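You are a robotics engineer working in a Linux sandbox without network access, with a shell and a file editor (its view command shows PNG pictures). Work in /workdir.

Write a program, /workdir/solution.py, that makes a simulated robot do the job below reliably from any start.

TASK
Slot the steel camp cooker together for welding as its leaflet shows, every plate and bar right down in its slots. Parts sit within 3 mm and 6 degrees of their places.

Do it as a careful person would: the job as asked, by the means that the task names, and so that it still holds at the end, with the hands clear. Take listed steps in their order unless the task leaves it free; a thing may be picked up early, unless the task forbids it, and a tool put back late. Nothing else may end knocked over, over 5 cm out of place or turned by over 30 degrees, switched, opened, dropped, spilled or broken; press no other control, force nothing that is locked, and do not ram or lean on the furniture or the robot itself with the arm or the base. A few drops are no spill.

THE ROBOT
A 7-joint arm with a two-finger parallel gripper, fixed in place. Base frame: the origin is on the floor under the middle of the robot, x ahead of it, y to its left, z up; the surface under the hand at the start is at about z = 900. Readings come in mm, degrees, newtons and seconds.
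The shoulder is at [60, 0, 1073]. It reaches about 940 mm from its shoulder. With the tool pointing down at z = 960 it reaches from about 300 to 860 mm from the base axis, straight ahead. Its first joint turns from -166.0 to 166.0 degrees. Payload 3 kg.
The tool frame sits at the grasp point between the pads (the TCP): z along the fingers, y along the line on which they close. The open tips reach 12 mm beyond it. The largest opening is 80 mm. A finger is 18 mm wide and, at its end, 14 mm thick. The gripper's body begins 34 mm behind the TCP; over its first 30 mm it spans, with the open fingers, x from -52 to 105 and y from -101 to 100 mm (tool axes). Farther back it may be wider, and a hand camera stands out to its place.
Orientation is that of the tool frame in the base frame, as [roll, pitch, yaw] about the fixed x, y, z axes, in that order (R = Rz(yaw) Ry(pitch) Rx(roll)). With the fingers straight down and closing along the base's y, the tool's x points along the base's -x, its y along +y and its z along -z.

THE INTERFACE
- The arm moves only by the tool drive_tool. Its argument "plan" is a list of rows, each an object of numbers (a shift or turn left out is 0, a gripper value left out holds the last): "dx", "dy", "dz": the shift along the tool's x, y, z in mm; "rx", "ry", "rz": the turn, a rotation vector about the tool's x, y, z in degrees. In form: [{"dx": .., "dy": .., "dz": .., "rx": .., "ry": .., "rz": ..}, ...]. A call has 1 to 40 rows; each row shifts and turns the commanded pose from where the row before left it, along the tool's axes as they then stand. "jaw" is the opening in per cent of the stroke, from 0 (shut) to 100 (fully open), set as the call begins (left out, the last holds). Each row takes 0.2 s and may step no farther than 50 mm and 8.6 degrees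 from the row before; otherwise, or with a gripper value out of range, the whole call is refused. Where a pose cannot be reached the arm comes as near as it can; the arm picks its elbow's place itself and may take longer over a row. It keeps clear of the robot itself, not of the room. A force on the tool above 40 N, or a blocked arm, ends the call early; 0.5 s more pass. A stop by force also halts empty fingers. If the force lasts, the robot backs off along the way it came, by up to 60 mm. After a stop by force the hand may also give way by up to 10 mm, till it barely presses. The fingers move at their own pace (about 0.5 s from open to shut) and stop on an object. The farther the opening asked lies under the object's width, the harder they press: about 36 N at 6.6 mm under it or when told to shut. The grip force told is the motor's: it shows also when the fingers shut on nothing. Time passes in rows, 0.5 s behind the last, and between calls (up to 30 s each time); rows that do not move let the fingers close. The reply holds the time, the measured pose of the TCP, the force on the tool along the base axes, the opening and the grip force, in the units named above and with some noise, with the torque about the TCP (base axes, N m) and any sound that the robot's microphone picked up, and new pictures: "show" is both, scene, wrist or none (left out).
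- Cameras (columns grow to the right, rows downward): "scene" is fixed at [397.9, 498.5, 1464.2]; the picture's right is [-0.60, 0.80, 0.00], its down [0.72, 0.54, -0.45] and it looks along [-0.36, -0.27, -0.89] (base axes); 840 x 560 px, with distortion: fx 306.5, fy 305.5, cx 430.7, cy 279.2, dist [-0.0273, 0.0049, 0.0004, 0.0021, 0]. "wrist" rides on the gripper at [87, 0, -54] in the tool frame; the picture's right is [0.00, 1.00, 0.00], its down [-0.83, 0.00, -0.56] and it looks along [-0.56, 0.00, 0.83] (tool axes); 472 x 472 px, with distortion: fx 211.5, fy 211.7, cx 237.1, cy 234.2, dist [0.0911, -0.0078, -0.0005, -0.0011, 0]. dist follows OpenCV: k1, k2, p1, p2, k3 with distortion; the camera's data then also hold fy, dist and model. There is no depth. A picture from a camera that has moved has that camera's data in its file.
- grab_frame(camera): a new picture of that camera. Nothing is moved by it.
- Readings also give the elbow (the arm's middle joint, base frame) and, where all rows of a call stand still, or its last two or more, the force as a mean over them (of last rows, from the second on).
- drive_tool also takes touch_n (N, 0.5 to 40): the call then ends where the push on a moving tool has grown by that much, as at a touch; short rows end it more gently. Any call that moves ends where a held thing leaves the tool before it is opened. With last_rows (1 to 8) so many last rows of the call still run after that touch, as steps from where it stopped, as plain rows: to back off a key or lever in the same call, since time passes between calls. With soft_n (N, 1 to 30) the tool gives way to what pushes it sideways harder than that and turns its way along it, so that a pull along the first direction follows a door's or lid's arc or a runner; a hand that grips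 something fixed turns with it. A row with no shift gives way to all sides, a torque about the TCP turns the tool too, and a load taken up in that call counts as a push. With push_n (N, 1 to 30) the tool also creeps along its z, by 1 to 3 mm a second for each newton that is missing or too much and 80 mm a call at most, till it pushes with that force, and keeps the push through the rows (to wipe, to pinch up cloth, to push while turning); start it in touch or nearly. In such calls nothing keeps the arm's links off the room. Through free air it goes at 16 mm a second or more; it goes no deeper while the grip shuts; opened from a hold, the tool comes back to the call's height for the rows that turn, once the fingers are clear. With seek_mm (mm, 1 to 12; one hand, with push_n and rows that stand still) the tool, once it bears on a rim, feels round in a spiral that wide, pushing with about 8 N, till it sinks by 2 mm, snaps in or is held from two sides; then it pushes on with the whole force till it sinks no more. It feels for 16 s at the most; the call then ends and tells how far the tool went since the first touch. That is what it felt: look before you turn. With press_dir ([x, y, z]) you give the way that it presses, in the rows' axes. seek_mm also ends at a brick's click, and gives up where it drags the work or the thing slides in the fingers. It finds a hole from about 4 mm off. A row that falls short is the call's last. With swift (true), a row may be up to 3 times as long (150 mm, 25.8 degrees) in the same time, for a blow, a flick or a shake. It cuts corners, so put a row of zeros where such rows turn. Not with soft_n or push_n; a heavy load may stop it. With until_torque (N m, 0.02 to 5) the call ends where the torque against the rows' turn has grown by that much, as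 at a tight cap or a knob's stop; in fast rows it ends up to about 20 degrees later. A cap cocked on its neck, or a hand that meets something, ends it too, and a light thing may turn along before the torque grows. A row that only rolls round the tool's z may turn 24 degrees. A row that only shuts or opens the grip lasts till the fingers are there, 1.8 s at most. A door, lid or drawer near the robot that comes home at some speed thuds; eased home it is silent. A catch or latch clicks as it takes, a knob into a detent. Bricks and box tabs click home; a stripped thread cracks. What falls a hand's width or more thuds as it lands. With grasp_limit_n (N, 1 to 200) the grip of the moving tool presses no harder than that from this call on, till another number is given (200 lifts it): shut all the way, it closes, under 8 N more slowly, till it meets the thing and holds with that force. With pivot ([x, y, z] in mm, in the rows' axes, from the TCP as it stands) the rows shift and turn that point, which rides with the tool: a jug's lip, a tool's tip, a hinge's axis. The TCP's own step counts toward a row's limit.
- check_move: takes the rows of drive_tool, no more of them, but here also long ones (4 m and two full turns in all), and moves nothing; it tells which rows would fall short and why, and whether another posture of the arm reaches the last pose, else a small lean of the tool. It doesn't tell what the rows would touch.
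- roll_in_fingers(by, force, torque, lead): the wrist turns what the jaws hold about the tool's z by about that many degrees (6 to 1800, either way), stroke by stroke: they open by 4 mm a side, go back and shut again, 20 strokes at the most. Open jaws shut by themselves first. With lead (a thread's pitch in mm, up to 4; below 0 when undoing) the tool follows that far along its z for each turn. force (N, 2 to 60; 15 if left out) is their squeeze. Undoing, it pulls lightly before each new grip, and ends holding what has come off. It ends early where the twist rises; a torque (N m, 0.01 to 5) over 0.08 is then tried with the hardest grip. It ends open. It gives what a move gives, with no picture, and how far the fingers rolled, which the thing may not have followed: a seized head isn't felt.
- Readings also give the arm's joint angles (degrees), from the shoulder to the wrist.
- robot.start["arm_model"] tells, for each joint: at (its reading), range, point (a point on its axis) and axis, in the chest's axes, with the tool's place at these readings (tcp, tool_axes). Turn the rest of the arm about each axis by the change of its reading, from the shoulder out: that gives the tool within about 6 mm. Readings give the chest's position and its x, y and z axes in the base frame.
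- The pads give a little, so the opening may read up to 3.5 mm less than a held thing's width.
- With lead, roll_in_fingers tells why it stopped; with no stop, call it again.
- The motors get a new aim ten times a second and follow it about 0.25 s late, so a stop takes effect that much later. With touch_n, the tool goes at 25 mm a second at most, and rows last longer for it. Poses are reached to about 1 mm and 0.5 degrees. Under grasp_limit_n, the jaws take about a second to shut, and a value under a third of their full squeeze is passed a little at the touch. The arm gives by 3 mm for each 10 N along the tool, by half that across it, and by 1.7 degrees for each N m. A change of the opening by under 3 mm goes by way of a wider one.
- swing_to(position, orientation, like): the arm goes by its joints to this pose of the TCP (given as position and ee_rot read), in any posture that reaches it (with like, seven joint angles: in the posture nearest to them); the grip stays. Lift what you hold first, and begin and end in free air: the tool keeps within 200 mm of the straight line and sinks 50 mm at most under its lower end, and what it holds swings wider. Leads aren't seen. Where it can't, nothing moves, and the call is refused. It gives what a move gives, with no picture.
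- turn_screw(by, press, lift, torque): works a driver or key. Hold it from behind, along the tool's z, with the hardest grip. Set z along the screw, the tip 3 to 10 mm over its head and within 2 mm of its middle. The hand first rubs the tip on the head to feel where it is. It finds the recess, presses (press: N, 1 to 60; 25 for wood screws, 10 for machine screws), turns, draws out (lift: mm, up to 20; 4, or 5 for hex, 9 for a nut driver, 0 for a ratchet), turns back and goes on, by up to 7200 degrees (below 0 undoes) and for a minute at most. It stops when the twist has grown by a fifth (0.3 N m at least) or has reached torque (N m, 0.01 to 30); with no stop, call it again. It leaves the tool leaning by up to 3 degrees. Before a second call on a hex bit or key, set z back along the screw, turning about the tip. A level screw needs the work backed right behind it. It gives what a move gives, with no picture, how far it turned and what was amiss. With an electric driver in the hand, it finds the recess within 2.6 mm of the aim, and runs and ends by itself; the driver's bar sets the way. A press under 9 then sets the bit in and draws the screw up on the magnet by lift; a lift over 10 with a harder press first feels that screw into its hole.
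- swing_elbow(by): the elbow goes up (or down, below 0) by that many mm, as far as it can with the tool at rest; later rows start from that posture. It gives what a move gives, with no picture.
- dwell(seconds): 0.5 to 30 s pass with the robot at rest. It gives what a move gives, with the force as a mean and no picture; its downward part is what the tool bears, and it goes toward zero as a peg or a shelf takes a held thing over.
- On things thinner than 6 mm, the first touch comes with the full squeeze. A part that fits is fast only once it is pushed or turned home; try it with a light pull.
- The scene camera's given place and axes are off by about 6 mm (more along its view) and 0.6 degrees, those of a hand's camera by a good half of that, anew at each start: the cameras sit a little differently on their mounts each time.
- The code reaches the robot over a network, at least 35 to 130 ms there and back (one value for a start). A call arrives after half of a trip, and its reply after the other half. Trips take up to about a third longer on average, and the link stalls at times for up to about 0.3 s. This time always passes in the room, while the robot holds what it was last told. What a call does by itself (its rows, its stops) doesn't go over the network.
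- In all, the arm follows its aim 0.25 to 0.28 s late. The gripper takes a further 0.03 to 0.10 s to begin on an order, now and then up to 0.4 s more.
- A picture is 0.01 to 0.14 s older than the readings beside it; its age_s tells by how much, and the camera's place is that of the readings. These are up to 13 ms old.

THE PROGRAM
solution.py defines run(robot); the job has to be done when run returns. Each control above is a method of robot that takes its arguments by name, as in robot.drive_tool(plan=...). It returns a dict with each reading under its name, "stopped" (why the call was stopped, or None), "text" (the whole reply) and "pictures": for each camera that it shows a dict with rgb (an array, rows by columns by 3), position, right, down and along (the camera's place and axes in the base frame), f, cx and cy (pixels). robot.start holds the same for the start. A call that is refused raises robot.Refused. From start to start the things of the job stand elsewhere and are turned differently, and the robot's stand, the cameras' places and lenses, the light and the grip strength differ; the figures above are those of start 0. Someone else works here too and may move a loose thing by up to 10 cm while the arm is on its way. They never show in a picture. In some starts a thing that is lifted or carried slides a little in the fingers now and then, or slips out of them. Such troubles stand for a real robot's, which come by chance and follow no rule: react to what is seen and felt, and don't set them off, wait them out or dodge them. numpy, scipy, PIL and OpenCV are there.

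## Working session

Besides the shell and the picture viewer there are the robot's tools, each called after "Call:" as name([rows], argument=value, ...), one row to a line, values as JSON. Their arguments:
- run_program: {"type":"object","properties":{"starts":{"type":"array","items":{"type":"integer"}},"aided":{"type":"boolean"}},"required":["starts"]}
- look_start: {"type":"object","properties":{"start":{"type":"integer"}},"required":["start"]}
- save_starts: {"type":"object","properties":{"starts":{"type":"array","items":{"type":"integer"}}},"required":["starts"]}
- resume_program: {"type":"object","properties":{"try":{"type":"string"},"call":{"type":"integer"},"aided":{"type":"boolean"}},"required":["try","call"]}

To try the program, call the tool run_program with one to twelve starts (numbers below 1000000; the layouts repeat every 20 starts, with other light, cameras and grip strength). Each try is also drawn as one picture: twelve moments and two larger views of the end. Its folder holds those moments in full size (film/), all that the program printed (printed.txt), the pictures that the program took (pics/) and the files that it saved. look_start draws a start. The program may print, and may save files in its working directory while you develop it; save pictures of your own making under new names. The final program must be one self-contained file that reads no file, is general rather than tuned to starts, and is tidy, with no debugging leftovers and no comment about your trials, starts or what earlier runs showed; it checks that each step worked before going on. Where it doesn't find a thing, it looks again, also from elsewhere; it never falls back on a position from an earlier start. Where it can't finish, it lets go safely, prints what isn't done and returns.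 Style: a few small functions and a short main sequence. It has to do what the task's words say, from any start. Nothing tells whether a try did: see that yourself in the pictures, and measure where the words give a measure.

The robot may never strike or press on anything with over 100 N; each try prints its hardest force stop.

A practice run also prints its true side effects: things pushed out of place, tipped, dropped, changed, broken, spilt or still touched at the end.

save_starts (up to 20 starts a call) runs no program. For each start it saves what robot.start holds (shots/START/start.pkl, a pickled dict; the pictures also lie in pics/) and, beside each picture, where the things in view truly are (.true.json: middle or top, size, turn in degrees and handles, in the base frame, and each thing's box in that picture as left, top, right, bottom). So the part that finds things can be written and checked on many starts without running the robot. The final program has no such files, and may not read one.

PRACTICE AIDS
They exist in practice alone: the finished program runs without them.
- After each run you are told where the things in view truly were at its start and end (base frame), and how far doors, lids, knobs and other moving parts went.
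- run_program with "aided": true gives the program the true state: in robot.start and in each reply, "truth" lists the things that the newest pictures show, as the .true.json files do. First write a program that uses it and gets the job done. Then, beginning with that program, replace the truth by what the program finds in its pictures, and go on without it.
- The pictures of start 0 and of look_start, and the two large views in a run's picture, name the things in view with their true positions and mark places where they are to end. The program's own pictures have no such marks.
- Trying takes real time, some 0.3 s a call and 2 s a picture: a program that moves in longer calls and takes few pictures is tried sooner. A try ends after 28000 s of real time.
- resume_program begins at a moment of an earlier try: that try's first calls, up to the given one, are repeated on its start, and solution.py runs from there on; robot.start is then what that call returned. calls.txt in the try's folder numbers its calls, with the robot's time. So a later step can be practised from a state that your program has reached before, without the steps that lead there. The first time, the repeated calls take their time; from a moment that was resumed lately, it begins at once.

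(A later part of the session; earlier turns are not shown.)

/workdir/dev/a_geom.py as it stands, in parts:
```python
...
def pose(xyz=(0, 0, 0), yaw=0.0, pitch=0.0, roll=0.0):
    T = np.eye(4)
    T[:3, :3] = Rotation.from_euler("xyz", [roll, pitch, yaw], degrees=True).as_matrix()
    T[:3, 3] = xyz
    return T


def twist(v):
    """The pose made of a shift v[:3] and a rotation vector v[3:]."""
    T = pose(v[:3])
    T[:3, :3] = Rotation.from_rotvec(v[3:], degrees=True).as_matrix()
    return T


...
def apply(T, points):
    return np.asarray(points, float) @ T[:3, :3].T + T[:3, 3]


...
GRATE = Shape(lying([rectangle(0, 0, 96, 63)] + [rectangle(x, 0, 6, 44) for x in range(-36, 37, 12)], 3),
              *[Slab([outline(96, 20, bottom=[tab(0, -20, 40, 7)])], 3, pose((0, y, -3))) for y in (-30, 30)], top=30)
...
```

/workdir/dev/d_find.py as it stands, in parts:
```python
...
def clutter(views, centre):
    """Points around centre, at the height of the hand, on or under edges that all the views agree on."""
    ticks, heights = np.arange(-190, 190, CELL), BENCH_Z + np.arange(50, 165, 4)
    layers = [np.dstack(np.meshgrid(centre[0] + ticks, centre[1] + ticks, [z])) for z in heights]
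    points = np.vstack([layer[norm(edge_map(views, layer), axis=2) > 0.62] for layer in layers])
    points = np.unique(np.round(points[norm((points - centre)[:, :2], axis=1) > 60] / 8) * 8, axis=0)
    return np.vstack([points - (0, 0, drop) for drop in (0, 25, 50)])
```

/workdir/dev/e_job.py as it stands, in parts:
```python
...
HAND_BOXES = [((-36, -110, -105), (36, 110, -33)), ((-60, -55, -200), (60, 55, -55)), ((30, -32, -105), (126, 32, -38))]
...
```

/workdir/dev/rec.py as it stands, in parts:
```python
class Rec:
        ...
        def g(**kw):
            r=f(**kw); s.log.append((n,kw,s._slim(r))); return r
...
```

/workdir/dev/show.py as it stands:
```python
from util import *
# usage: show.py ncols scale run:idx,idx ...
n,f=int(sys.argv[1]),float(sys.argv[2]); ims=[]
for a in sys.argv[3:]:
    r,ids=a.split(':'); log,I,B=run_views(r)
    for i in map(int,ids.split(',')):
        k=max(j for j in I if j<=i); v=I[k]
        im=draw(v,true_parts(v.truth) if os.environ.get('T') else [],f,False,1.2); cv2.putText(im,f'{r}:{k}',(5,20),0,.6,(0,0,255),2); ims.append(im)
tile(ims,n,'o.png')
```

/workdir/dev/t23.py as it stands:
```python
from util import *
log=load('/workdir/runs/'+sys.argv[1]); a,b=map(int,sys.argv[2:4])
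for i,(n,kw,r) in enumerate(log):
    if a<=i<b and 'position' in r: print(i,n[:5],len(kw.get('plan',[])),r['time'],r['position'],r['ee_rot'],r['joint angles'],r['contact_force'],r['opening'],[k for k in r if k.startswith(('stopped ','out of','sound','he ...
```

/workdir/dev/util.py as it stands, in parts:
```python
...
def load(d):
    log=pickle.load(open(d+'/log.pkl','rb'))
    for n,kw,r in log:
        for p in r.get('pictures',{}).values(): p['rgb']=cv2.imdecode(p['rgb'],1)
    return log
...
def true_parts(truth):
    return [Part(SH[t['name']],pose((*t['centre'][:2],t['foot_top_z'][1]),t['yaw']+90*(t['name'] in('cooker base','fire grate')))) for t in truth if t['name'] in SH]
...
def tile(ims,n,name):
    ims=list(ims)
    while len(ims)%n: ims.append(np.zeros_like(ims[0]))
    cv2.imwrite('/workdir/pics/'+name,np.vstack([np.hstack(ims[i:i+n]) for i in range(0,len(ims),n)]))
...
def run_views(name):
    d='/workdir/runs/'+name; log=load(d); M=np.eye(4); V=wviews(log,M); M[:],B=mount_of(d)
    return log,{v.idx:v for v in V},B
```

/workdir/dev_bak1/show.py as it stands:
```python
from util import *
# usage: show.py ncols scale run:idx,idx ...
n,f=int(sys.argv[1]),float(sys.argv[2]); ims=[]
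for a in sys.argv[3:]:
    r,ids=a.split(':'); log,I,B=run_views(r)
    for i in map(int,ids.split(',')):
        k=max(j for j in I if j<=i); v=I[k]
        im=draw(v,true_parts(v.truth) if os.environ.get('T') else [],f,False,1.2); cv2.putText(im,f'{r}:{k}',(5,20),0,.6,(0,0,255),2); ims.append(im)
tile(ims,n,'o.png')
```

```bash
cd /workdir/dev && grep -v "pick fit\|before close\|closed\|lifted" ../runs/010_start1/notes.txt | cut -c1-200 | tail -n +8; python t23.py 010_start1 262 300 | cut -c1-200
```

```text
windows [np.float64(0.19314263695822936), np.float64(0.4565541854645157)]
grate call 38 t 74.5
 plan 414.75291671617066 [-24.   0.  -8. 180. -20.   0.]
 in hand [-0.03  0.12 -0.29  0.    0.22 -0.03] 0.81 true (array([-0.33, -0.33, -0.09]), 0) 63.0 [45.6, 6.5, -2.5, 125.0, 24.7, 54.8, 64.3] 72
 base moved [-0.33  0.45  0.    0.   -0.   -0.06] 0.84
  at 3 [ 0.32 -0.23 15.87  0.   -0.19 -0.11] [-0.04  0.09 -2.15 -0.03 -0.06 -0.01]
  STOP ["stopped in row 15the force on the tool changed by as much as was asked; the commanded pose now lies on the row's line, as far along as the tool got"] [415.  400.  941.2 179.8 -20.1 143.5] [ 1
  down [ 0.18 -0.43  0.35 -0.19  0.11 -0.08] [ 1.24 -0.09  1.15]
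  press [ 0.24 -0.47  0.35 -0.19  0.11  0.02] [-2.42 -2.1   8.72]
  relax [ 0.24 -0.41  0.45  0.    0.11 -0.01] [-0.64 -0.61  4.71]
 placed [-0.45  0.69  0.24  0.17 -0.61 -0.08] 0.8
first side plate call 82 t 156.7
 plan 0.13604936591788577 [  0.   0. -24. 180.   0. 180.]
 in hand [ 0.12 -0.2  -0.32  0.02 -0.05  0.02] 1.04 true (array([ 0.94,  0.35, -0.39]), 0) 4.3 [39.8, 8.6, 11.9, 112.2, -2.0, 59.5, -90.9] 100
 base moved [-0.07 -0.24  0.   -0.   -0.   -0.02] 0.81
  at 2 [-0.04  0.31 17.07  0.22 -0.04  0.04] [ 0.04 -0.25 -4.54  0.03  0.   -0.03]
  STOP ["stopped in row 10the force on the tool changed by as much as was asked; the commanded pose now lies on the row's line, as far along as the tool got"] [ 428.   457.7 1013.4  179.8    0.1  -36.
  down [-0.14  0.11 11.77  0.22 -0.04  0.04] [ 0.16 -0.35  1.54]
  probe 0 -0.3 [-0.24  0.41 11.67  0.22 -0.04  0.04] [-0.23 -0.02  6.6 ]
  probe 0 -1.0 [-0.24  0.37 11.68  0.52 -0.04  0.04] [-0.96 -0.96  7.69]
  probe 0 -2.0 [-0.22  0.66 11.68  0.62 -0.04  0.04] [-1.49 -1.62  7.84]
  probe 0 -3.0 [-0.39 -1.11  8.08  0.52 -0.04 -0.06] [-1.14 -1.31 -0.55]
  STOP ["stopped in row 11the force on the tool changed by as much as was asked; the commanded pose now lies on the row's line, as far along as the tool got"] [ 428.8  458.1 1002.3  180.     0.1  -36.
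  down [-0.55 -0.99  0.67  0.02 -0.04 -0.06] [-0.54  0.45  1.84]
  press [-0.61 -1.06  0.68 -0.08 -0.04  0.04] [-0.41 -0.36  9.75]
  relax [-0.63 -0.57  0.68  0.02  0.06  0.04] [-0.05  0.61  7.06]
 placed [ 0.36  0.31  0.87 -0.11 -0.11 -0.08] 0.96
second side plate call 115 t 214.2
 plan 0.1416014142752493 [  0.   0. -24. 180.   0. 180.]
 in hand [ 0.11 -0.2  -0.27  0.02  0.03  0.02] 0.96 true (array([ 0.6 , -0.5 , -0.06]), 0) 4.3 [50.3, -10.0, 0.2, 134.4, 0.3, 55.6, -93.1] 133
 base moved [ 0.4   0.13  0.   -0.    0.    0.01] 0.87
  at 2 [-0.08  0.31 17.3   0.02  0.22 -0.06] [-0.04 -0.02 -4.49  0.03 -0.01 -0.04]
  STOP ["stopped in row 10the force on the tool changed by as much as was asked; the commanded pose now lies on the row's line, as far along as the tool got"] [ 363.2  368.6 1013.8  180.     0.3  -36.
  down [-0.23  0.21 11.8   0.02  0.12 -0.06] [0.34 0.12 2.99]
  probe 0 -0.3 [ 0.37 -0.2  11.8   0.02  0.02  0.54] [ 1.21 -1.23  6.92]
  probe 0 -1.0 [ 0.37 -0.2  11.8   0.02  0.02  0.54] [ 1.03 -0.82  7.05]
  probe 0 -2.0 [ 0.3  -0.01 11.8   0.42  0.02  0.64] [-0.58 -2.41  8.33]
  probe 0 -3.0 [ 0.44 -0.55 11.71  0.72 -0.08  0.54] [-1.   -3.88  8.42]
  probe 0 -4.0 [ 0.19 -0.66  7.4   0.71  0.22  0.24] [-1.91 -2.7   0.74]
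  STOP ["stopped in row 12the force on the tool changed by as much as was asked; the commanded pose now lies on the row's line, as far along as the tool got"] [ 363.5  369.2 1002.7  180.     0.3  -36.
  down [-0.11 -0.44  0.7   0.01  0.12  0.44] [0.74 0.02 2.19]
  press [-0.05 -0.18  0.7  -0.08  0.12 -0.06] [0.37 0.38 8.45]
  relax [-0.13 -0.09  0.7   0.02  0.12 -0.06] [-0.27 -0.31  6.98]
 placed [-0.3   0.37  0.71  0.06  0.04 -0.06] 0.95
vent plate call 149 t 271.1
 plan 0.12574662511215684 [  0.   0. -24. 180.   0. 180.]
 in hand [-0.15 -0.2   0.23  0.02 -0.05  0.03] 0.92 true (array([ 0.33,  0.38, -0.13]), 0) 3.8 [46.8, -3.7, -1.7, 114.0, -0.1, 70.0, -8.4] 167
 base moved [-0.32 -0.28  0.   -0.    0.   -0.  ] 0.65
  at 4 [ -0.05   0.05 105.67   0.02  -0.06  -0.25] [ 0.   -0.19 -4.44  0.    0.02 -0.01]
  STOP ["stopped in row 35the force on the tool changed by as much as was asked; the commanded pose now lies on the row's line, as far along as the tool got"] [ 439.6  381.2 1001.6 -180.    -0.2 -126.
  down [-0.19  0.07  0.67  0.02 -0.06 -0.25] [ 0.1  -0.11  4.14]
  press [-0.2   0.09  0.67  0.02 -0.16 -0.35] [0.57 1.49 8.29]
  relax [-0.2   0.09  0.67  0.02 -0.16 -0.35] [-0.2   0.24  7.54]
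 placed [-0.17  0.5   0.74  0.09 -0.03 -0.29] 0.97
door plate call 179 t 334.1
 plan 0.14614336340700568 [  0.   0. -24. 180.   0. 180.]
 in hand [-0.05 -0.21  0.16  0.01 -0.05  0.02] 0.9 true (array([-0.17,  0.4 , -0.55]), 0) 3.9 [58.5, -4.9, -1.7, 115.4, -0.1, 69.2, 3.4] 197
 base moved [-0.07  0.03 -0.   -0.   -0.   -0.  ] 0.72
  at 3 [ -0.08  -0.17 108.42   0.01   0.04   0.14] [-0.19  0.03 -3.37  0.02 -0.03  0.02]
  STOP ["stopped in row 40the force on the tool changed by as much as was asked; the commanded pose now lies on the row's line, as far along as the tool got"] [ 352.1  447.  1002.   179.9    0.4 -126.
  down [ 1.03 -0.18  0.81  0.11 -0.06  0.14] [ 0.89 -0.73  0.67]
  press [ 1.14  0.37  0.72  0.01  0.04 -0.36] [-0.85 -2.68  8.51]
  relax [ 0.18 -0.03  0.72  0.01  0.24 -0.36] [ 0.56 -0.59  7.74]
 placed [ 0.17  0.5   0.11  0.14 -0.17 -0.28] 0.95
first pot bar call 208 t 395.7
 plan 0.19533109843308918 [  0.    0.   -2.5 180.    0.  180. ]
 in hand [-0.1  -0.19 -0.15 -0.   -0.01  0.02] 0.97 true (array([-0.46,  0.3 ,  0.55]), 0) 3.9 [38.3, -2.9, 9.3, 120.1, 0.5, 62.8, -6.1] 226
 base moved [-0.15  0.13  0.    0.    0.    0.01] 0.87
  at 2 [ 0.15  0.1  23.62 -0.   -0.04 -0.06] [ 0.43 -0.22 -1.34 -0.03 -0.01  0.03]
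  STOP ["stopped in row 21the force on the tool changed by as much as was asked; the commanded pose now lies on the row's line, as far along as the tool got"] [ 419.6  395.9 1036.7 -180.     0.  -126.
  down [ 0.49 -0.02  0.22 -0.   -0.04 -0.06] [ 0.07 -0.08  0.24]
  press [ 1.19 -0.17  0.22 -0.1  -0.04  0.24] [-0.86 -0.08  6.93]
  relax [ 0.61 -0.18  0.22 -0.   -0.04  0.34] [-0.63  0.24  5.16]
 placed [ 0.33 -0.02 -0.07  0.11 -0.19  0.11] 0.96
second pot bar call 235 t 447.6
 plan 0.19967166019182214 [  0.    0.   -2.5 180.    0.  180. ]
 in hand [ 0.08 -0.2  -0.38  0.    0.01  0.01] 0.97 true (array([0.59, 0.2 , 0.2 ]), 0) 3.6 [43.1, -2.9, 7.7, 120.2, 0.7, 63.1, -3.0] 253
 base moved [-0.2  -0.06  0.    0.   -0.   -0.  ] 0.71
  at 5 [ 0.26  0.   26.13 -0.3   0.09  0.03] [-0.11 -0.11 -1.4   0.    0.02 -0.06]
  STOP ["stopped in row 25the force on the tool changed by as much as was asked; the commanded pose now lies on the row's line, as far along as the tool got"] [ 395.5  414.5 1036.2 -179.7   -0.3 -126.
  down [ 0.63  0.24  0.33 -0.3  -0.01  0.03] [0.81 0.01 2.1 ]
  press [ 0.91  0.2   0.33 -0.3  -0.01 -0.27] [0.19 0.08 9.39]
  relax [ 0.83  0.14  0.33 -0.3  -0.01 -0.37] [ 0.05 -0.35  5.65]
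 placed [ 0.34  0.34  0.22  0.06 -0.3  -0.28] 0.95
third pot bar call 265 t 504.8
 plan 0.20463620345934438 [  0.    0.   -2.5 180.    0.  180. ]
  STOP [] [ 669.6  406.5 1190.2 -171.4   -1.8  -45.7] [-2.    1.    1.5  -0.08 -0.05  0.  ]
TROUBLE the arm was stopped on its way 279
TROUBLE it is out of reach 287
TROUBLE it is out of reach 295
TROUBLE it is out of reach 303
TROUBLE it is out of reach 311
TROUBLE it is out of reach 319
262 drive 4 501.7 [395.7, 414.5, 1036.2] [-179.7, -0.3, -126.9] [42.8, -0.2, 8.3, 124.1, -0.3, 56.4, -1.8] [0.8, 0.4, -0.1] 11.6 [] []
263 drive 9 504.0 [395.0, 413.7, 1083.8] [-179.7, -0.3, -126.9] [42.5, -3.0, 8.5, 120.1, 0.2, 63.1, -2.2] [-0.3, -0.3, -0.4] 11.6 [] []
264 drive 1 504.8 [395.0, 413.7, 1083.7] [-179.7, -0.3, -126.9] [42.5, -3.0, 8.5, 120.1, 0.2, 63.1, -2.2] [0.3, -0.4, 1.0] 11.6 [] ['wrist']
265 drive 4 506.4 [395.0, 413.7, 1083.7] [-179.7, -0.3, -126.9] [42.5, -3.0, 8.5, 120.1, 0.2, 63.1, -2.2] [-0.4, -0.2, 1.0] 27.8 [] []
266 drive 3 507.6 [394.3, 412.7, 1188.8] [-179.8, -0.2, -126.9] [41.8, -5.7, 8.8, 107.7, 0.6, 78.2, -2.6] [0.4, 0.5, -0.6] 27.8 [] []
267 swing 0 510.6 [671.7, 404.1, 1190.0] [-172.0, -1.7, -45.0] [31.4, 30.7, 3.3, 59.8, -1.8, 81.4, -100.9] [-0.6, -0.1, 0.4] 27.8 [] []
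268 drive 7 512.6 [672.0, 404.7, 1046.9] [-179.9, -0.1, -44.9] [32.3, 36.2, 1.7, 69.7, -1.2, 74.0, -101.1] [-1.0, -0.2, 0.1] 27.8 [] []
269 drive 1 513.4 [672.0, 404.7, 1047.1] [-179.9, -0.1, -44.9] [32.3, 36.2, 1.7, 69.7, -1.2, 74.0, -101.1] [-0.2, 0.6, 0.1] 27.8 [] ['wrist']
270 drive 24 518.8 [671.7, 404.0, 961.6] [-179.9, -0.1, -44.9] [31.8, 39.3, 2.3, 77.1, -1.7, 63.4, -100.8] [0.5, 0.3, 0.0] 27.8 [] []
271 drive 1 519.5 [671.7, 404.0, 961.7] [-179.9, -0.1, -44.9] [31.8, 39.3, 2.3, 77.1, -1.7, 63.5, -100.8] [-0.2, -0.6, 0.3] 27.8 [] ['wrist']
272 drive 10 522.1 [672.9, 404.8, 932.0] [-179.9, -0.1, -45.4] [31.8, 41.5, 2.4, 77.9, -1.9, 60.6, -100.1] [-0.5, -0.3, -0.3] 27.8 [] []
273 drive 1 522.9 [672.9, 404.8, 932.1] [-179.9, -0.1, -45.4] [31.8, 41.4, 2.4, 77.9, -1.9, 60.6, -100.1] [0.9, 0.1, 0.5] 27.8 [] ['wrist']
274 drive 3 524.1 [673.7, 404.4, 932.2] [180.0, 0.4, -44.9] [31.4, 41.6, 2.6, 77.6, -1.6, 60.9, -101.0] [-0.3, 0.0, -0.8] 27.8 [] []
275 drive 4 525.6 [673.6, 404.4, 932.2] [180.0, 0.4, -44.9] [31.4, 41.6, 2.6, 77.6, -1.6, 60.9, -101.0] [1.0, 0.3, -0.3] 3.7 [] []
276 drive 8 527.8 [673.6, 403.5, 961.8] [180.0, 0.4, -44.9] [31.1, 39.7, 2.9, 76.4, -1.7, 64.0, -101.0] [-0.2, 0.4, -1.3] 3.7 [] []
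277 drive 6 529.6 [672.7, 403.5, 1188.8] [-171.5, -1.7, -45.1] [30.2, 30.1, 4.8, 61.0, -2.5, 80.3, -100.6] [0.0, -1.4, -1.4] 0.0 ['heard'] []
278 swing 0 530.5 [669.6, 406.5, 1190.2] [-171.4, -1.8, -45.7] [30.6, 30.0, 4.8, 61.1, -2.7, 80.3, -99.6] [-2.0, 1.0, 1.5] 0.0 [] []
279 drive 1 531.3 [670.3, 405.9, 1189.7] [-171.5, -1.8, -45.8] [30.6, 30.0, 4.8, 61.1, -2.8, 80.3, -99.6] [0.1, -0.3, 0.1] 0.0 [] []
280 swing 0 534.4 [654.2, 390.2, 1215.0] [-179.9, 6.3, -146.8] [35.0, 27.7, -2.5, 60.1, 1.1, 85.8, -0.4] [0.3, 0.2, -0.7] 0.0 [] []
281 drive 4 535.7 [654.1, 390.3, 1215.0] [-179.9, 6.3, -146.7] [34.9, 27.7, -2.5, 60.1, 1.1, 85.9, -0.5] [-0.6, -0.8, 0.1] 0.0 [] []
282 drive 1 536.5 [654.1, 390.3, 1215.0] [-179.9, 6.3, -146.7] [34.9, 27.7, -2.5, 60.1, 1.1, 85.9, -0.5] [0.5, -0.7, 0.0] 0.0 [] ['wrist']
283 drive 1 537.3 [654.1, 390.2, 1215.0] [-179.9, 6.3, -146.7] [34.9, 27.7, -2.5, 60.1, 1.1, 85.9, -0.5] [-0.2, 0.6, -0.2] 0.0 [] []
284 swing 0 538.6 [662.8, 527.7, 1199.1] [173.7, 25.2, -147.0] [39.9, 33.6, 1.1, 60.3, 2.8, 60.4, 5.5] [-0.2, 0.4, 1.5] 0.0 [] []
285 drive 4 540.0 [662.7, 527.8, 1198.9] [173.7, 25.3, -147.0] [39.9, 33.4, 1.1, 60.6, 2.8, 60.2, 5.4] [0.0, -0.9, 0.3] 0.0 [] []
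286 drive 1 540.8 [662.7, 527.8, 1198.8] [173.7, 25.3, -147.0] [39.9, 33.4, 1.1, 60.6, 2.8, 60.2, 5.4] [0.3, 0.9, -0.4] 0.0 [] ['wrist']
287 drive 1 541.6 [662.7, 527.8, 1198.9] [173.7, 25.3, -147.0] [39.9, 33.4, 1.1, 60.6, 2.8, 60.2, 5.4] [-0.1, -0.6, -0.4] 0.0 [] []
288 swing 0 543.7 [654.2, 390.3, 1214.5] [-179.8, 6.1, -146.7] [34.2, 27.9, -1.3, 59.9, 0.4, 86.1, -0.2] [0.2, 0.7, -0.1] 0.0 [] []
289 drive 4 545.8 [654.1, 390.3, 1215.4] [-179.8, 6.1, -146.7] [34.2, 28.0, -1.2, 59.6, 0.4, 86.3, -0.2] [0.5, -0.2, -0.4] 0.0 [] []
290 drive 1 546.5 [654.1, 390.4, 1215.3] [-179.8, 6.1, -146.7] [34.2, 28.0, -1.2, 59.6, 0.4, 86.3, -0.2] [-0.2, -0.7, 0.7] 0.0 [] ['wrist']
291 drive 1 547.3 [654.1, 390.3, 1215.4] [-179.8, 6.1, -146.7] [34.2, 28.0, -1.2, 59.6, 0.4, 86.3, -0.2] [0.6, 0.2, 0.5] 0.0 [] []
292 swing 0 548.7 [662.4, 528.3, 1199.0] [173.9, 24.9, -146.8] [39.3, 33.8, 2.2, 59.8, 1.8, 60.9, 5.7] [0.0, -0.4, 0.1] 0.0 [] []
293 drive 4 550.0 [662.6, 528.0, 1198.9] [173.8, 25.0, -146.8] [39.2, 33.7, 2.2, 60.1, 1.9, 60.7, 5.7] [0.1, -0.3, -1.2] 0.0 [] []
294 drive 1 550.8 [662.7, 528.0, 1198.8] [173.8, 25.0, -146.8] [39.2, 33.7, 2.2, 60.1, 1.9, 60.7, 5.7] [0.1, 0.5, 0.0] 0.0 [] ['wrist']
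295 drive 1 551.6 [662.6, 528.0, 1198.8] [173.8, 25.0, -146.8] [39.2, 33.7, 2.2, 60.1, 1.9, 60.7, 5.7] [0.3, -0.6, 0.5] 0.0 [] []
296 swing 0 553.1 [653.8, 389.7, 1215.1] [180.0, 6.4, -146.5] [33.3, 27.5, 0.0, 60.5, 0.0, 85.6, -0.2] [0.5, -0.7, 0.3] 0.0 [] []
297 drive 4 554.5 [653.8, 389.8, 1215.1] [-179.9, 6.3, -146.5] [33.3, 27.6, 0.0, 60.4, 0.0, 85.8, -0.2] [0.2, 0.0, 0.0] 0.0 [] []
298 drive 1 555.2 [653.7, 389.8, 1215.2] [-179.9, 6.3, -146.5] [33.3, 27.6, 0.0, 60.4, 0.0, 85.8, -0.2] [0.4, -0.3, -0.5] 0.0 [] ['wrist']
299 drive 1 556.0 [653.7, 389.8, 1215.1] [-179.9, 6.3, -146.5] [33.3, 27.6, 0.0, 60.4, 0.0, 85.8, -0.2] [0.2, 0.8, -0.4] 0.0 [] []
```

View /workdir/runs/010_start1/film.png

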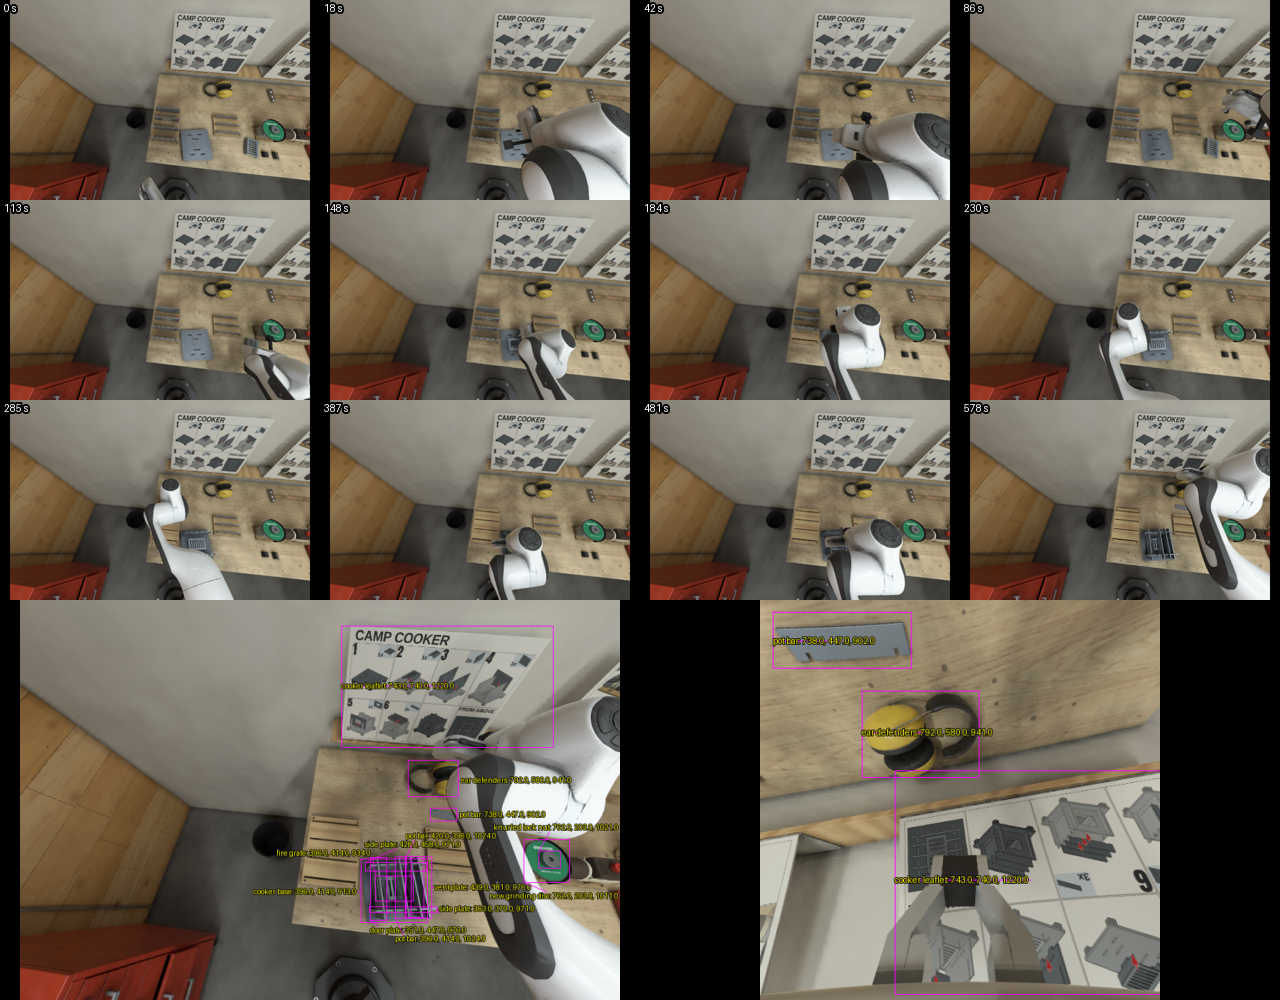

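```bash
cd /workdir/dev && python - <<'E'
from util import *
log=load('/workdir/runs/010_start1')
for i in (276,277,278):
    r=log[i][2]; print(i,{k:v for k,v in r.items() if k not in('truth','pictures','text','chest axes','chest position')})
log=load('/workdir/runs/008_start1')
for i in range(78,88):
    n,kw,r=log[i]; print(i,len(kw.get('plan',[])),r['time'],r['position'],r['opening'],r['finger_force'],r.get('heard'),[ (t['centre']) for t in r.get('truth') or [] if t['name']=='side plate'] if r['pictures'] else '')
E
grep -v "pick fit\|before close\|closed\|lifted\|STOP\|press\|relax" ../runs/010_start15/notes.txt | cut -c1-160 | tail -n +8
```

```text
276 {'stopped': None, 'time': 527.8, 'position': [673.6, 403.5, 961.8], 'ee_rot': [180.0, 0.4, -44.9], 'contact_force': [-0.2, 0.4, -1.3], 'mean force': [-0.18, -0.63, -1.17], 'torque': [-0.01, 0.01, -0.02], 'opening': 3.7, 'finger_force': 35.3, 'joint angles': [31.1, 39.7, 2.9, 76.4, -1.7, 64.0, -101.0], 'elbow': [282.1, 142.9, 1266.6], "joints allow a turn about the tool's z of": [240.0, -120.0]}
277 {'stopped': None, 'time': 529.6, 'position': [672.7, 403.5, 1188.8], 'ee_rot': [-171.5, -1.7, -45.1], 'contact_force': [0.0, -1.4, -1.4], 'torque': [0.01, 0.0, 0.0], 'opening': 0.0, 'finger_force': 27.3, 'joint angles': [30.2, 30.1, 4.8, 61.0, -2.5, 80.3, -100.6], 'elbow': [253.8, 123.7, 1304.2], "joints allow a turn about the tool's z of": [230.0, -110.0], 'heard': 'thud'}
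278 {'stopped': 'the held thing left the tool; the commanded pose is now the measured one', 'time': 530.5, 'position': [669.6, 406.5, 1190.2], 'ee_rot': [-171.4, -1.8, -45.7], 'contact_force': [-2.0, 1.0, 1.5], 'torque': [-0.08, -0.05, 0.0], 'opening': 0.0, 'finger_force': 26.5, 'joint angles': [30.6, 30.0, 4.8, 61.1, -2.7, 80.3, -99.6], 'elbow': [252.6, 124.5, 1304.4]}
78 10 186.7 [309.2, 592.4, 1000.6] 28.1 0.0 None 
79 1 187.4 [309.3, 592.4, 1000.6] 28.1 0.0 None [[429.0, 458.0, 971.0], [309.0, 592.0, 960.0]]
80 3 188.6 [309.3, 592.4, 1000.6] 28.1 0.0 None 
81 4 190.2 [308.5, 591.7, 1000.6] 4.0 34.6 None 
82 9 192.5 [308.0, 592.3, 1030.6] 3.9 34.9 None 
83 17 196.5 [350.2, 377.1, 1065.5] 3.9 35.4 None 
84 1 197.2 [350.1, 377.2, 1065.5] 3.9 34.5 None [[429.0, 458.0, 971.0], [350.0, 377.0, 1009.0]]
85 5 198.8 [361.6, 368.7, 1051.3] 3.9 34.9 None 
86 1 199.6 [361.5, 368.8, 1051.3] 3.9 35.0 None [[429.0, 458.0, 971.0], [362.0, 368.0, 995.0]]
87 9 202.1 [362.7, 369.5, 1034.4] 3.9 35.1 None 
windows [np.float64(0.199349447168359), np.float64(0.5044587382428901)]
grate call 38 t 75.4
 plan 317.451046777182 [-24.   0.  -8. 180. -14. 180.]
 in hand [ 0.19 -0.35 -0.02 -0.02  0.19  0.02] 0.76 true (array([-0.4 , -0.18,  0.74]), 0) 63.0 [42.9, 29.5, 1.2, 88.5, 0.6, 75.8, 4.8] 72
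 base moved [ 0.37 -0.07  0.    0.    0.   -0.01] 0.76
  at 6 [-0.27 -0.24 13.61 -0.02  0.43 -0.06] [-0.27  0.02 -2.1  -0.06  0.04  0.  ]
  down [ 0.47 -0.46  6.49  0.07  0.23  0.01] [-0.13  0.28  1.  ]
  probe 0 -0.3 [ 0.45 -0.53  3.23  0.07  0.13  0.01] [ 0.26 -0.08 -0.04]
  down [ 0.52 -0.79  0.38  0.17  0.03 -0.01] [0.57 0.28 2.5 ]
 placed [-0.39 -1.03  0.43  0.04 -0.31 -0.11] 0.84
first side plate call 88 t 157.5
 plan 0.1589897379163377 [  0.   0. -24. 180.   0. 180.]
 in hand [-0.11 -0.28  0.01  0.07  0.06 -0.02] 0.95 true (array([-0.36, -0.67,  0.28]), 0) 3.9 [47.3, 23.3, 1.7, 90.7, -0.7, 66.4, 9.7] 106
 base moved [-0.02  0.31 -0.    0.   -0.   -0.04] 0.86
  at 2 [ 0.15 -0.06 16.73 -0.03 -0.17  0.2 ] [-0.07  0.11 -4.41  0.   -0.01  0.01]
  down [-0.16 -0.59  0.63 -0.03 -0.17  0.2 ] [0.07 0.09 1.11]
 placed [-0.48 -0.22  0.71  0.09  0.03 -0.41] 0.97
second side plate call 115 t 207.4
 plan 0.14398482519726458 [  0.   0. -24. 180.   0. 180.]
 in hand [-0.06 -0.27 -0.17  0.07  0.03 -0.03] 1.01 true (array([-0.18, -0.27,  0.01]), 0) 3.8 [38.9, 21.8, 0.4, 92.9, -0.1, 65.8, 0.2] 133
 base moved [ 0.28  0.18  0.    0.   -0.   -0.  ] 0.94
  at 7 [ 0.19  0.   19.92 -0.13 -0.07  0.39] [-0.19 -0.03 -4.39 -0.01  0.   -0.01]
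  down [-0.11 -0.03  0.82 -0.23 -0.07  0.39] [0.39 0.53 1.39]
 placed [ 0.35 -0.06  0.61  0.14 -0.01  0.08] 0.98
vent plate call 147 t 264.2
 plan 0.14047975150292247 [  0.   0. -24. 180.   0. 180.]
 in hand [ 0.03 -0.37 -0.22  0.08  0.12 -0.09] 1.04 true (array([-0.33, -0.46, -0.21]), 0) 4.0 [42.7, 33.3, 1.7, 62.3, -1.1, 84.3, -85.1] 165
 base moved [-0.49 -0.13  0.    0.    0.   -0.01] 0.87
  at 5 [  0.57  -0.13 109.18   0.08  -0.24   0.03] [ 0.02  0.05 -4.31  0.    0.01 -0.01]
  down [ 1.16 -0.2   0.38  0.08 -0.14  0.03] [-0.4   0.18  6.3 ]
 placed [ 0.99  0.04  0.92  0.14  0.12 -0.05] 0.94
door plate call 179 t 328.6
 plan 0.13618990244294246 [  0.   0. -24. 180.   0. 180.]
 in hand [-0.07 -0.35 -0.4   0.09  0.09 -0.08] 0.99 true (array([-0.47, -0.47, -0.05]), 0) 4.0 [44.7, 8.9, -0.1, 98.2, -0.1, 72.8, -84.5] 197
 base moved [-0.13 -0.26 -0.    0.    0.    0.01] 0.78
  at 2 [  0.13  -0.28 105.55   0.09   0.16  -0.17] [ 0.16  0.05 -3.48  0.    0.01  0.02]
  down [-0.7  -0.66  0.15  0.09  0.06 -0.17] [-0.06 -0.15  0.58]
 placed [-0.6  -0.64  0.7   0.1   0.19 -0.3 ] 0.89
first pot bar call 207 t 385.9
 plan 0.20565556032457527 [  0.    0.   -2.5 180.    0.  180. ]
 in hand [-0.13 -0.23 -0.01  0.01 -0.01 -0.04] 0.95 true (array([-0.23, -0.03,  0.75]), 0) 3.5 [41.4, 26.6, 3.2, 80.0, -1.4, 73.4, -84.6] 225
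 base moved [ 0.17 -0.39  0.    0.    0.    0.02] 0.8
  at 3 [ 0.52 -0.07 26.15  0.01  0.13 -0.42] [-0.27 -0.02 -1.27  0.03  0.03  0.  ]
  down [ 0.52  0.13  0.35  0.01 -0.07 -0.32] [1.67 1.12 1.77]
 placed [ 0.68  0.08  0.68  0.09  0.25 -0.33] 0.92
second pot bar call 235 t 438.0
 plan 0.2027386058836421 [  0.    0.   -2.5 180.    0.  180. ]
 in hand [-0.45 -0.21 -1.79  0.01 -0.03 -0.03] 0.92 true (array([-0.44, -0.3 , -1.14]), 0) 3.6 [42.4, 20.5, 1.9, 89.2, -0.7, 70.1, -85.0] 253
 base moved [ 0.48 -0.22 -0.   -0.   -0.    0.01] 0.76
  at 3 [-0.12 -0.16 25.15 -0.29 -0.06 -0.11] [-0.07 -0.02 -1.16  0.02 -0.01  0.02]
  down [-0.01  0.14  0.45 -0.29 -0.06 -0.21] [-0.93 -0.48  1.36]
 placed [-0.27  0.03  0.69 -0.14  0.09 -0.23] 0.97
third pot bar call 263 t 489.8
 plan 0.2001168146826339 [  0.    0.   -2.5 180.    0.  180. ]
 in hand [-0.32 -0.24  0.79  0.01 -0.05 -0.03] 0.97 true (array([-0.01, -0.07,  0.75]), 0) 3.6 [41.7, 14.5, 2.8, 97.5, -0.7, 68.0, -84.3] 281
 base moved [ 0.31 -0.42  0.   -0.   -0.    0.01] 0.79
  at 10 [ 0.38  0.32 23.65  0.01 -0.03 -0.21] [-0.2   0.04 -1.46  0.01  0.    0.02]
  down [ 0.49 -0.76  0.45  0.11 -0.03 -0.21] [-2.1  -1.64  1.86]
 placed [ 0.45 -0.92  0.55 -0.01  0.09 -0.3 ] 0.94
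```

```bash
cd /workdir/dev && cat > t24.py <<'E'
from util import *
ims=[]
for name in sys.argv[1:]:
    log,I,B=run_views(name); L=open('/workdir/runs/'+name+'/notes.txt').read().split('\n')
    k0=int([l for l in L if l.startswith('grate call')][0].split()[2]); g=np.array(re.findall(r'\[(.*?)\]',[l for l in L if l.startswith(' plan')][0])[0].split(),float); grip=pose(g[:3],*g[:2:-1])
    vs=[v for k,v in I.items() if k>=k0][:4]; P=true_parts(vs[0].truth); g=[p for p in P if p.shape is GRATE][0]
    f=np.array(re.findall(r'\[(.*?)\]',[l for l in L if l.startswith(' pick fit')][0])[0].split(),float); g.at=pose(f[:3],f[5])
    H=np.zeros((400,400)); t=time.time()
    C=clutter(vs,g.at[:3,3])
    for c in C[C[:,2].argsort()]:
        u=((c-g.at[:3,3])+200).astype(int); H[max(0,u[1]-4):u[1]+4,max(0,u[0]-4):u[0]+4]=c[2]-900
    im=cv2.applyColorMap((H*1.5).astype(np.uint8),cv2.COLORMAP_JET); im[H==0]=0
    for u in ((apply(g.at,g.shape.points)-g.at[:3,3])+200).astype(int): im[u[1],u[0]]=255
    for lo,hi in HAND_BOXES:
        c=apply(g.at@grip,list(itertools.product(*zip(lo,hi))))-g.at[:3,3]+200; cv2.polylines(im,[cv2.convexHull(c[:,:2].astype(np.int32))],True,(200,200,200))
    for t_ in sum([v.truth for v in vs],[]):
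        if t_['name']=='new grinding disc': cv2.circle(im,tuple((np.array(t_['centre'])-g.at[:3,3]+200)[:2].astype(int).tolist()),62,(255,0,255))
    ims+=[im[::-1],cv2.resize(vs[0].rgb.astype(np.uint8)[...,::-1],(400,400))]
tile(ims,4,'o.png'); print(time.time()-t)
E
python t24.py 010_start1 010_start15
```

```text
1.2117283344268799
```

View /workdir/pics/o.png

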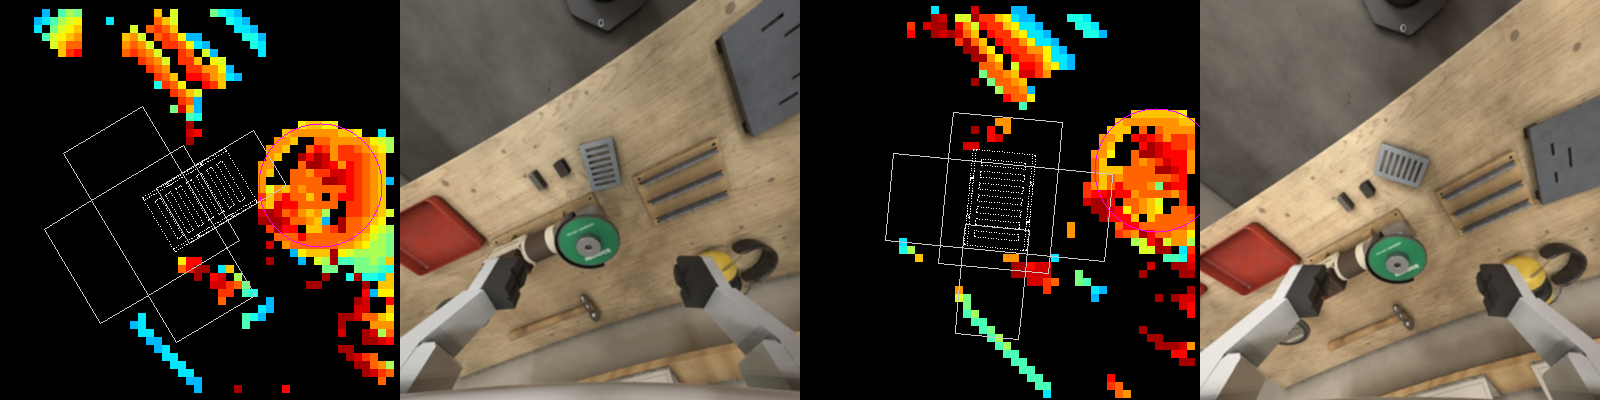

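```bash
cd /workdir/dev && cat > t25.py <<'E'
from util import *
def fk(m,q):
    T=np.eye(4)
    for a,p,ax,qq in zip(m['at'],m['point'],m['axis'],q):
        T=T@pose(p)@twist(np.r_[0,0,0,np.array(ax)*(qq-a)])@pose(-np.array(p))
    return apply(T,m['tcp'])+(0,0,1073)
for name in sys.argv[1:]:
    log=load('/workdir/runs/'+name); m=log[0][2]['arm_model']; out=[]
    for i,(n,kw,r) in enumerate(log):
        if n=='swing_to':
            P=np.array([fk(m,q) for q in np.linspace(log[i-1][2]['joint angles'],r['joint angles'],21)])
            out.append((round(min(P[0,2],P[-1,2])-P[:,2].min(),1),i))
    print(sorted(out)[-5:])
E
python t25.py 010_start1 010_start15; python show.py 3 1.2 010_start1:269,271,282
```

```text
[(np.float64(0.7), 11), (np.float64(1.7), 35), (np.float64(2.3), 23), (np.float64(3.0), 84), (np.float64(5.7), 67)]
[(np.float64(0.6), 31), (np.float64(1.4), 27), (np.float64(2.1), 35), (np.float64(2.2), 11), (np.float64(3.8), 23)]
```

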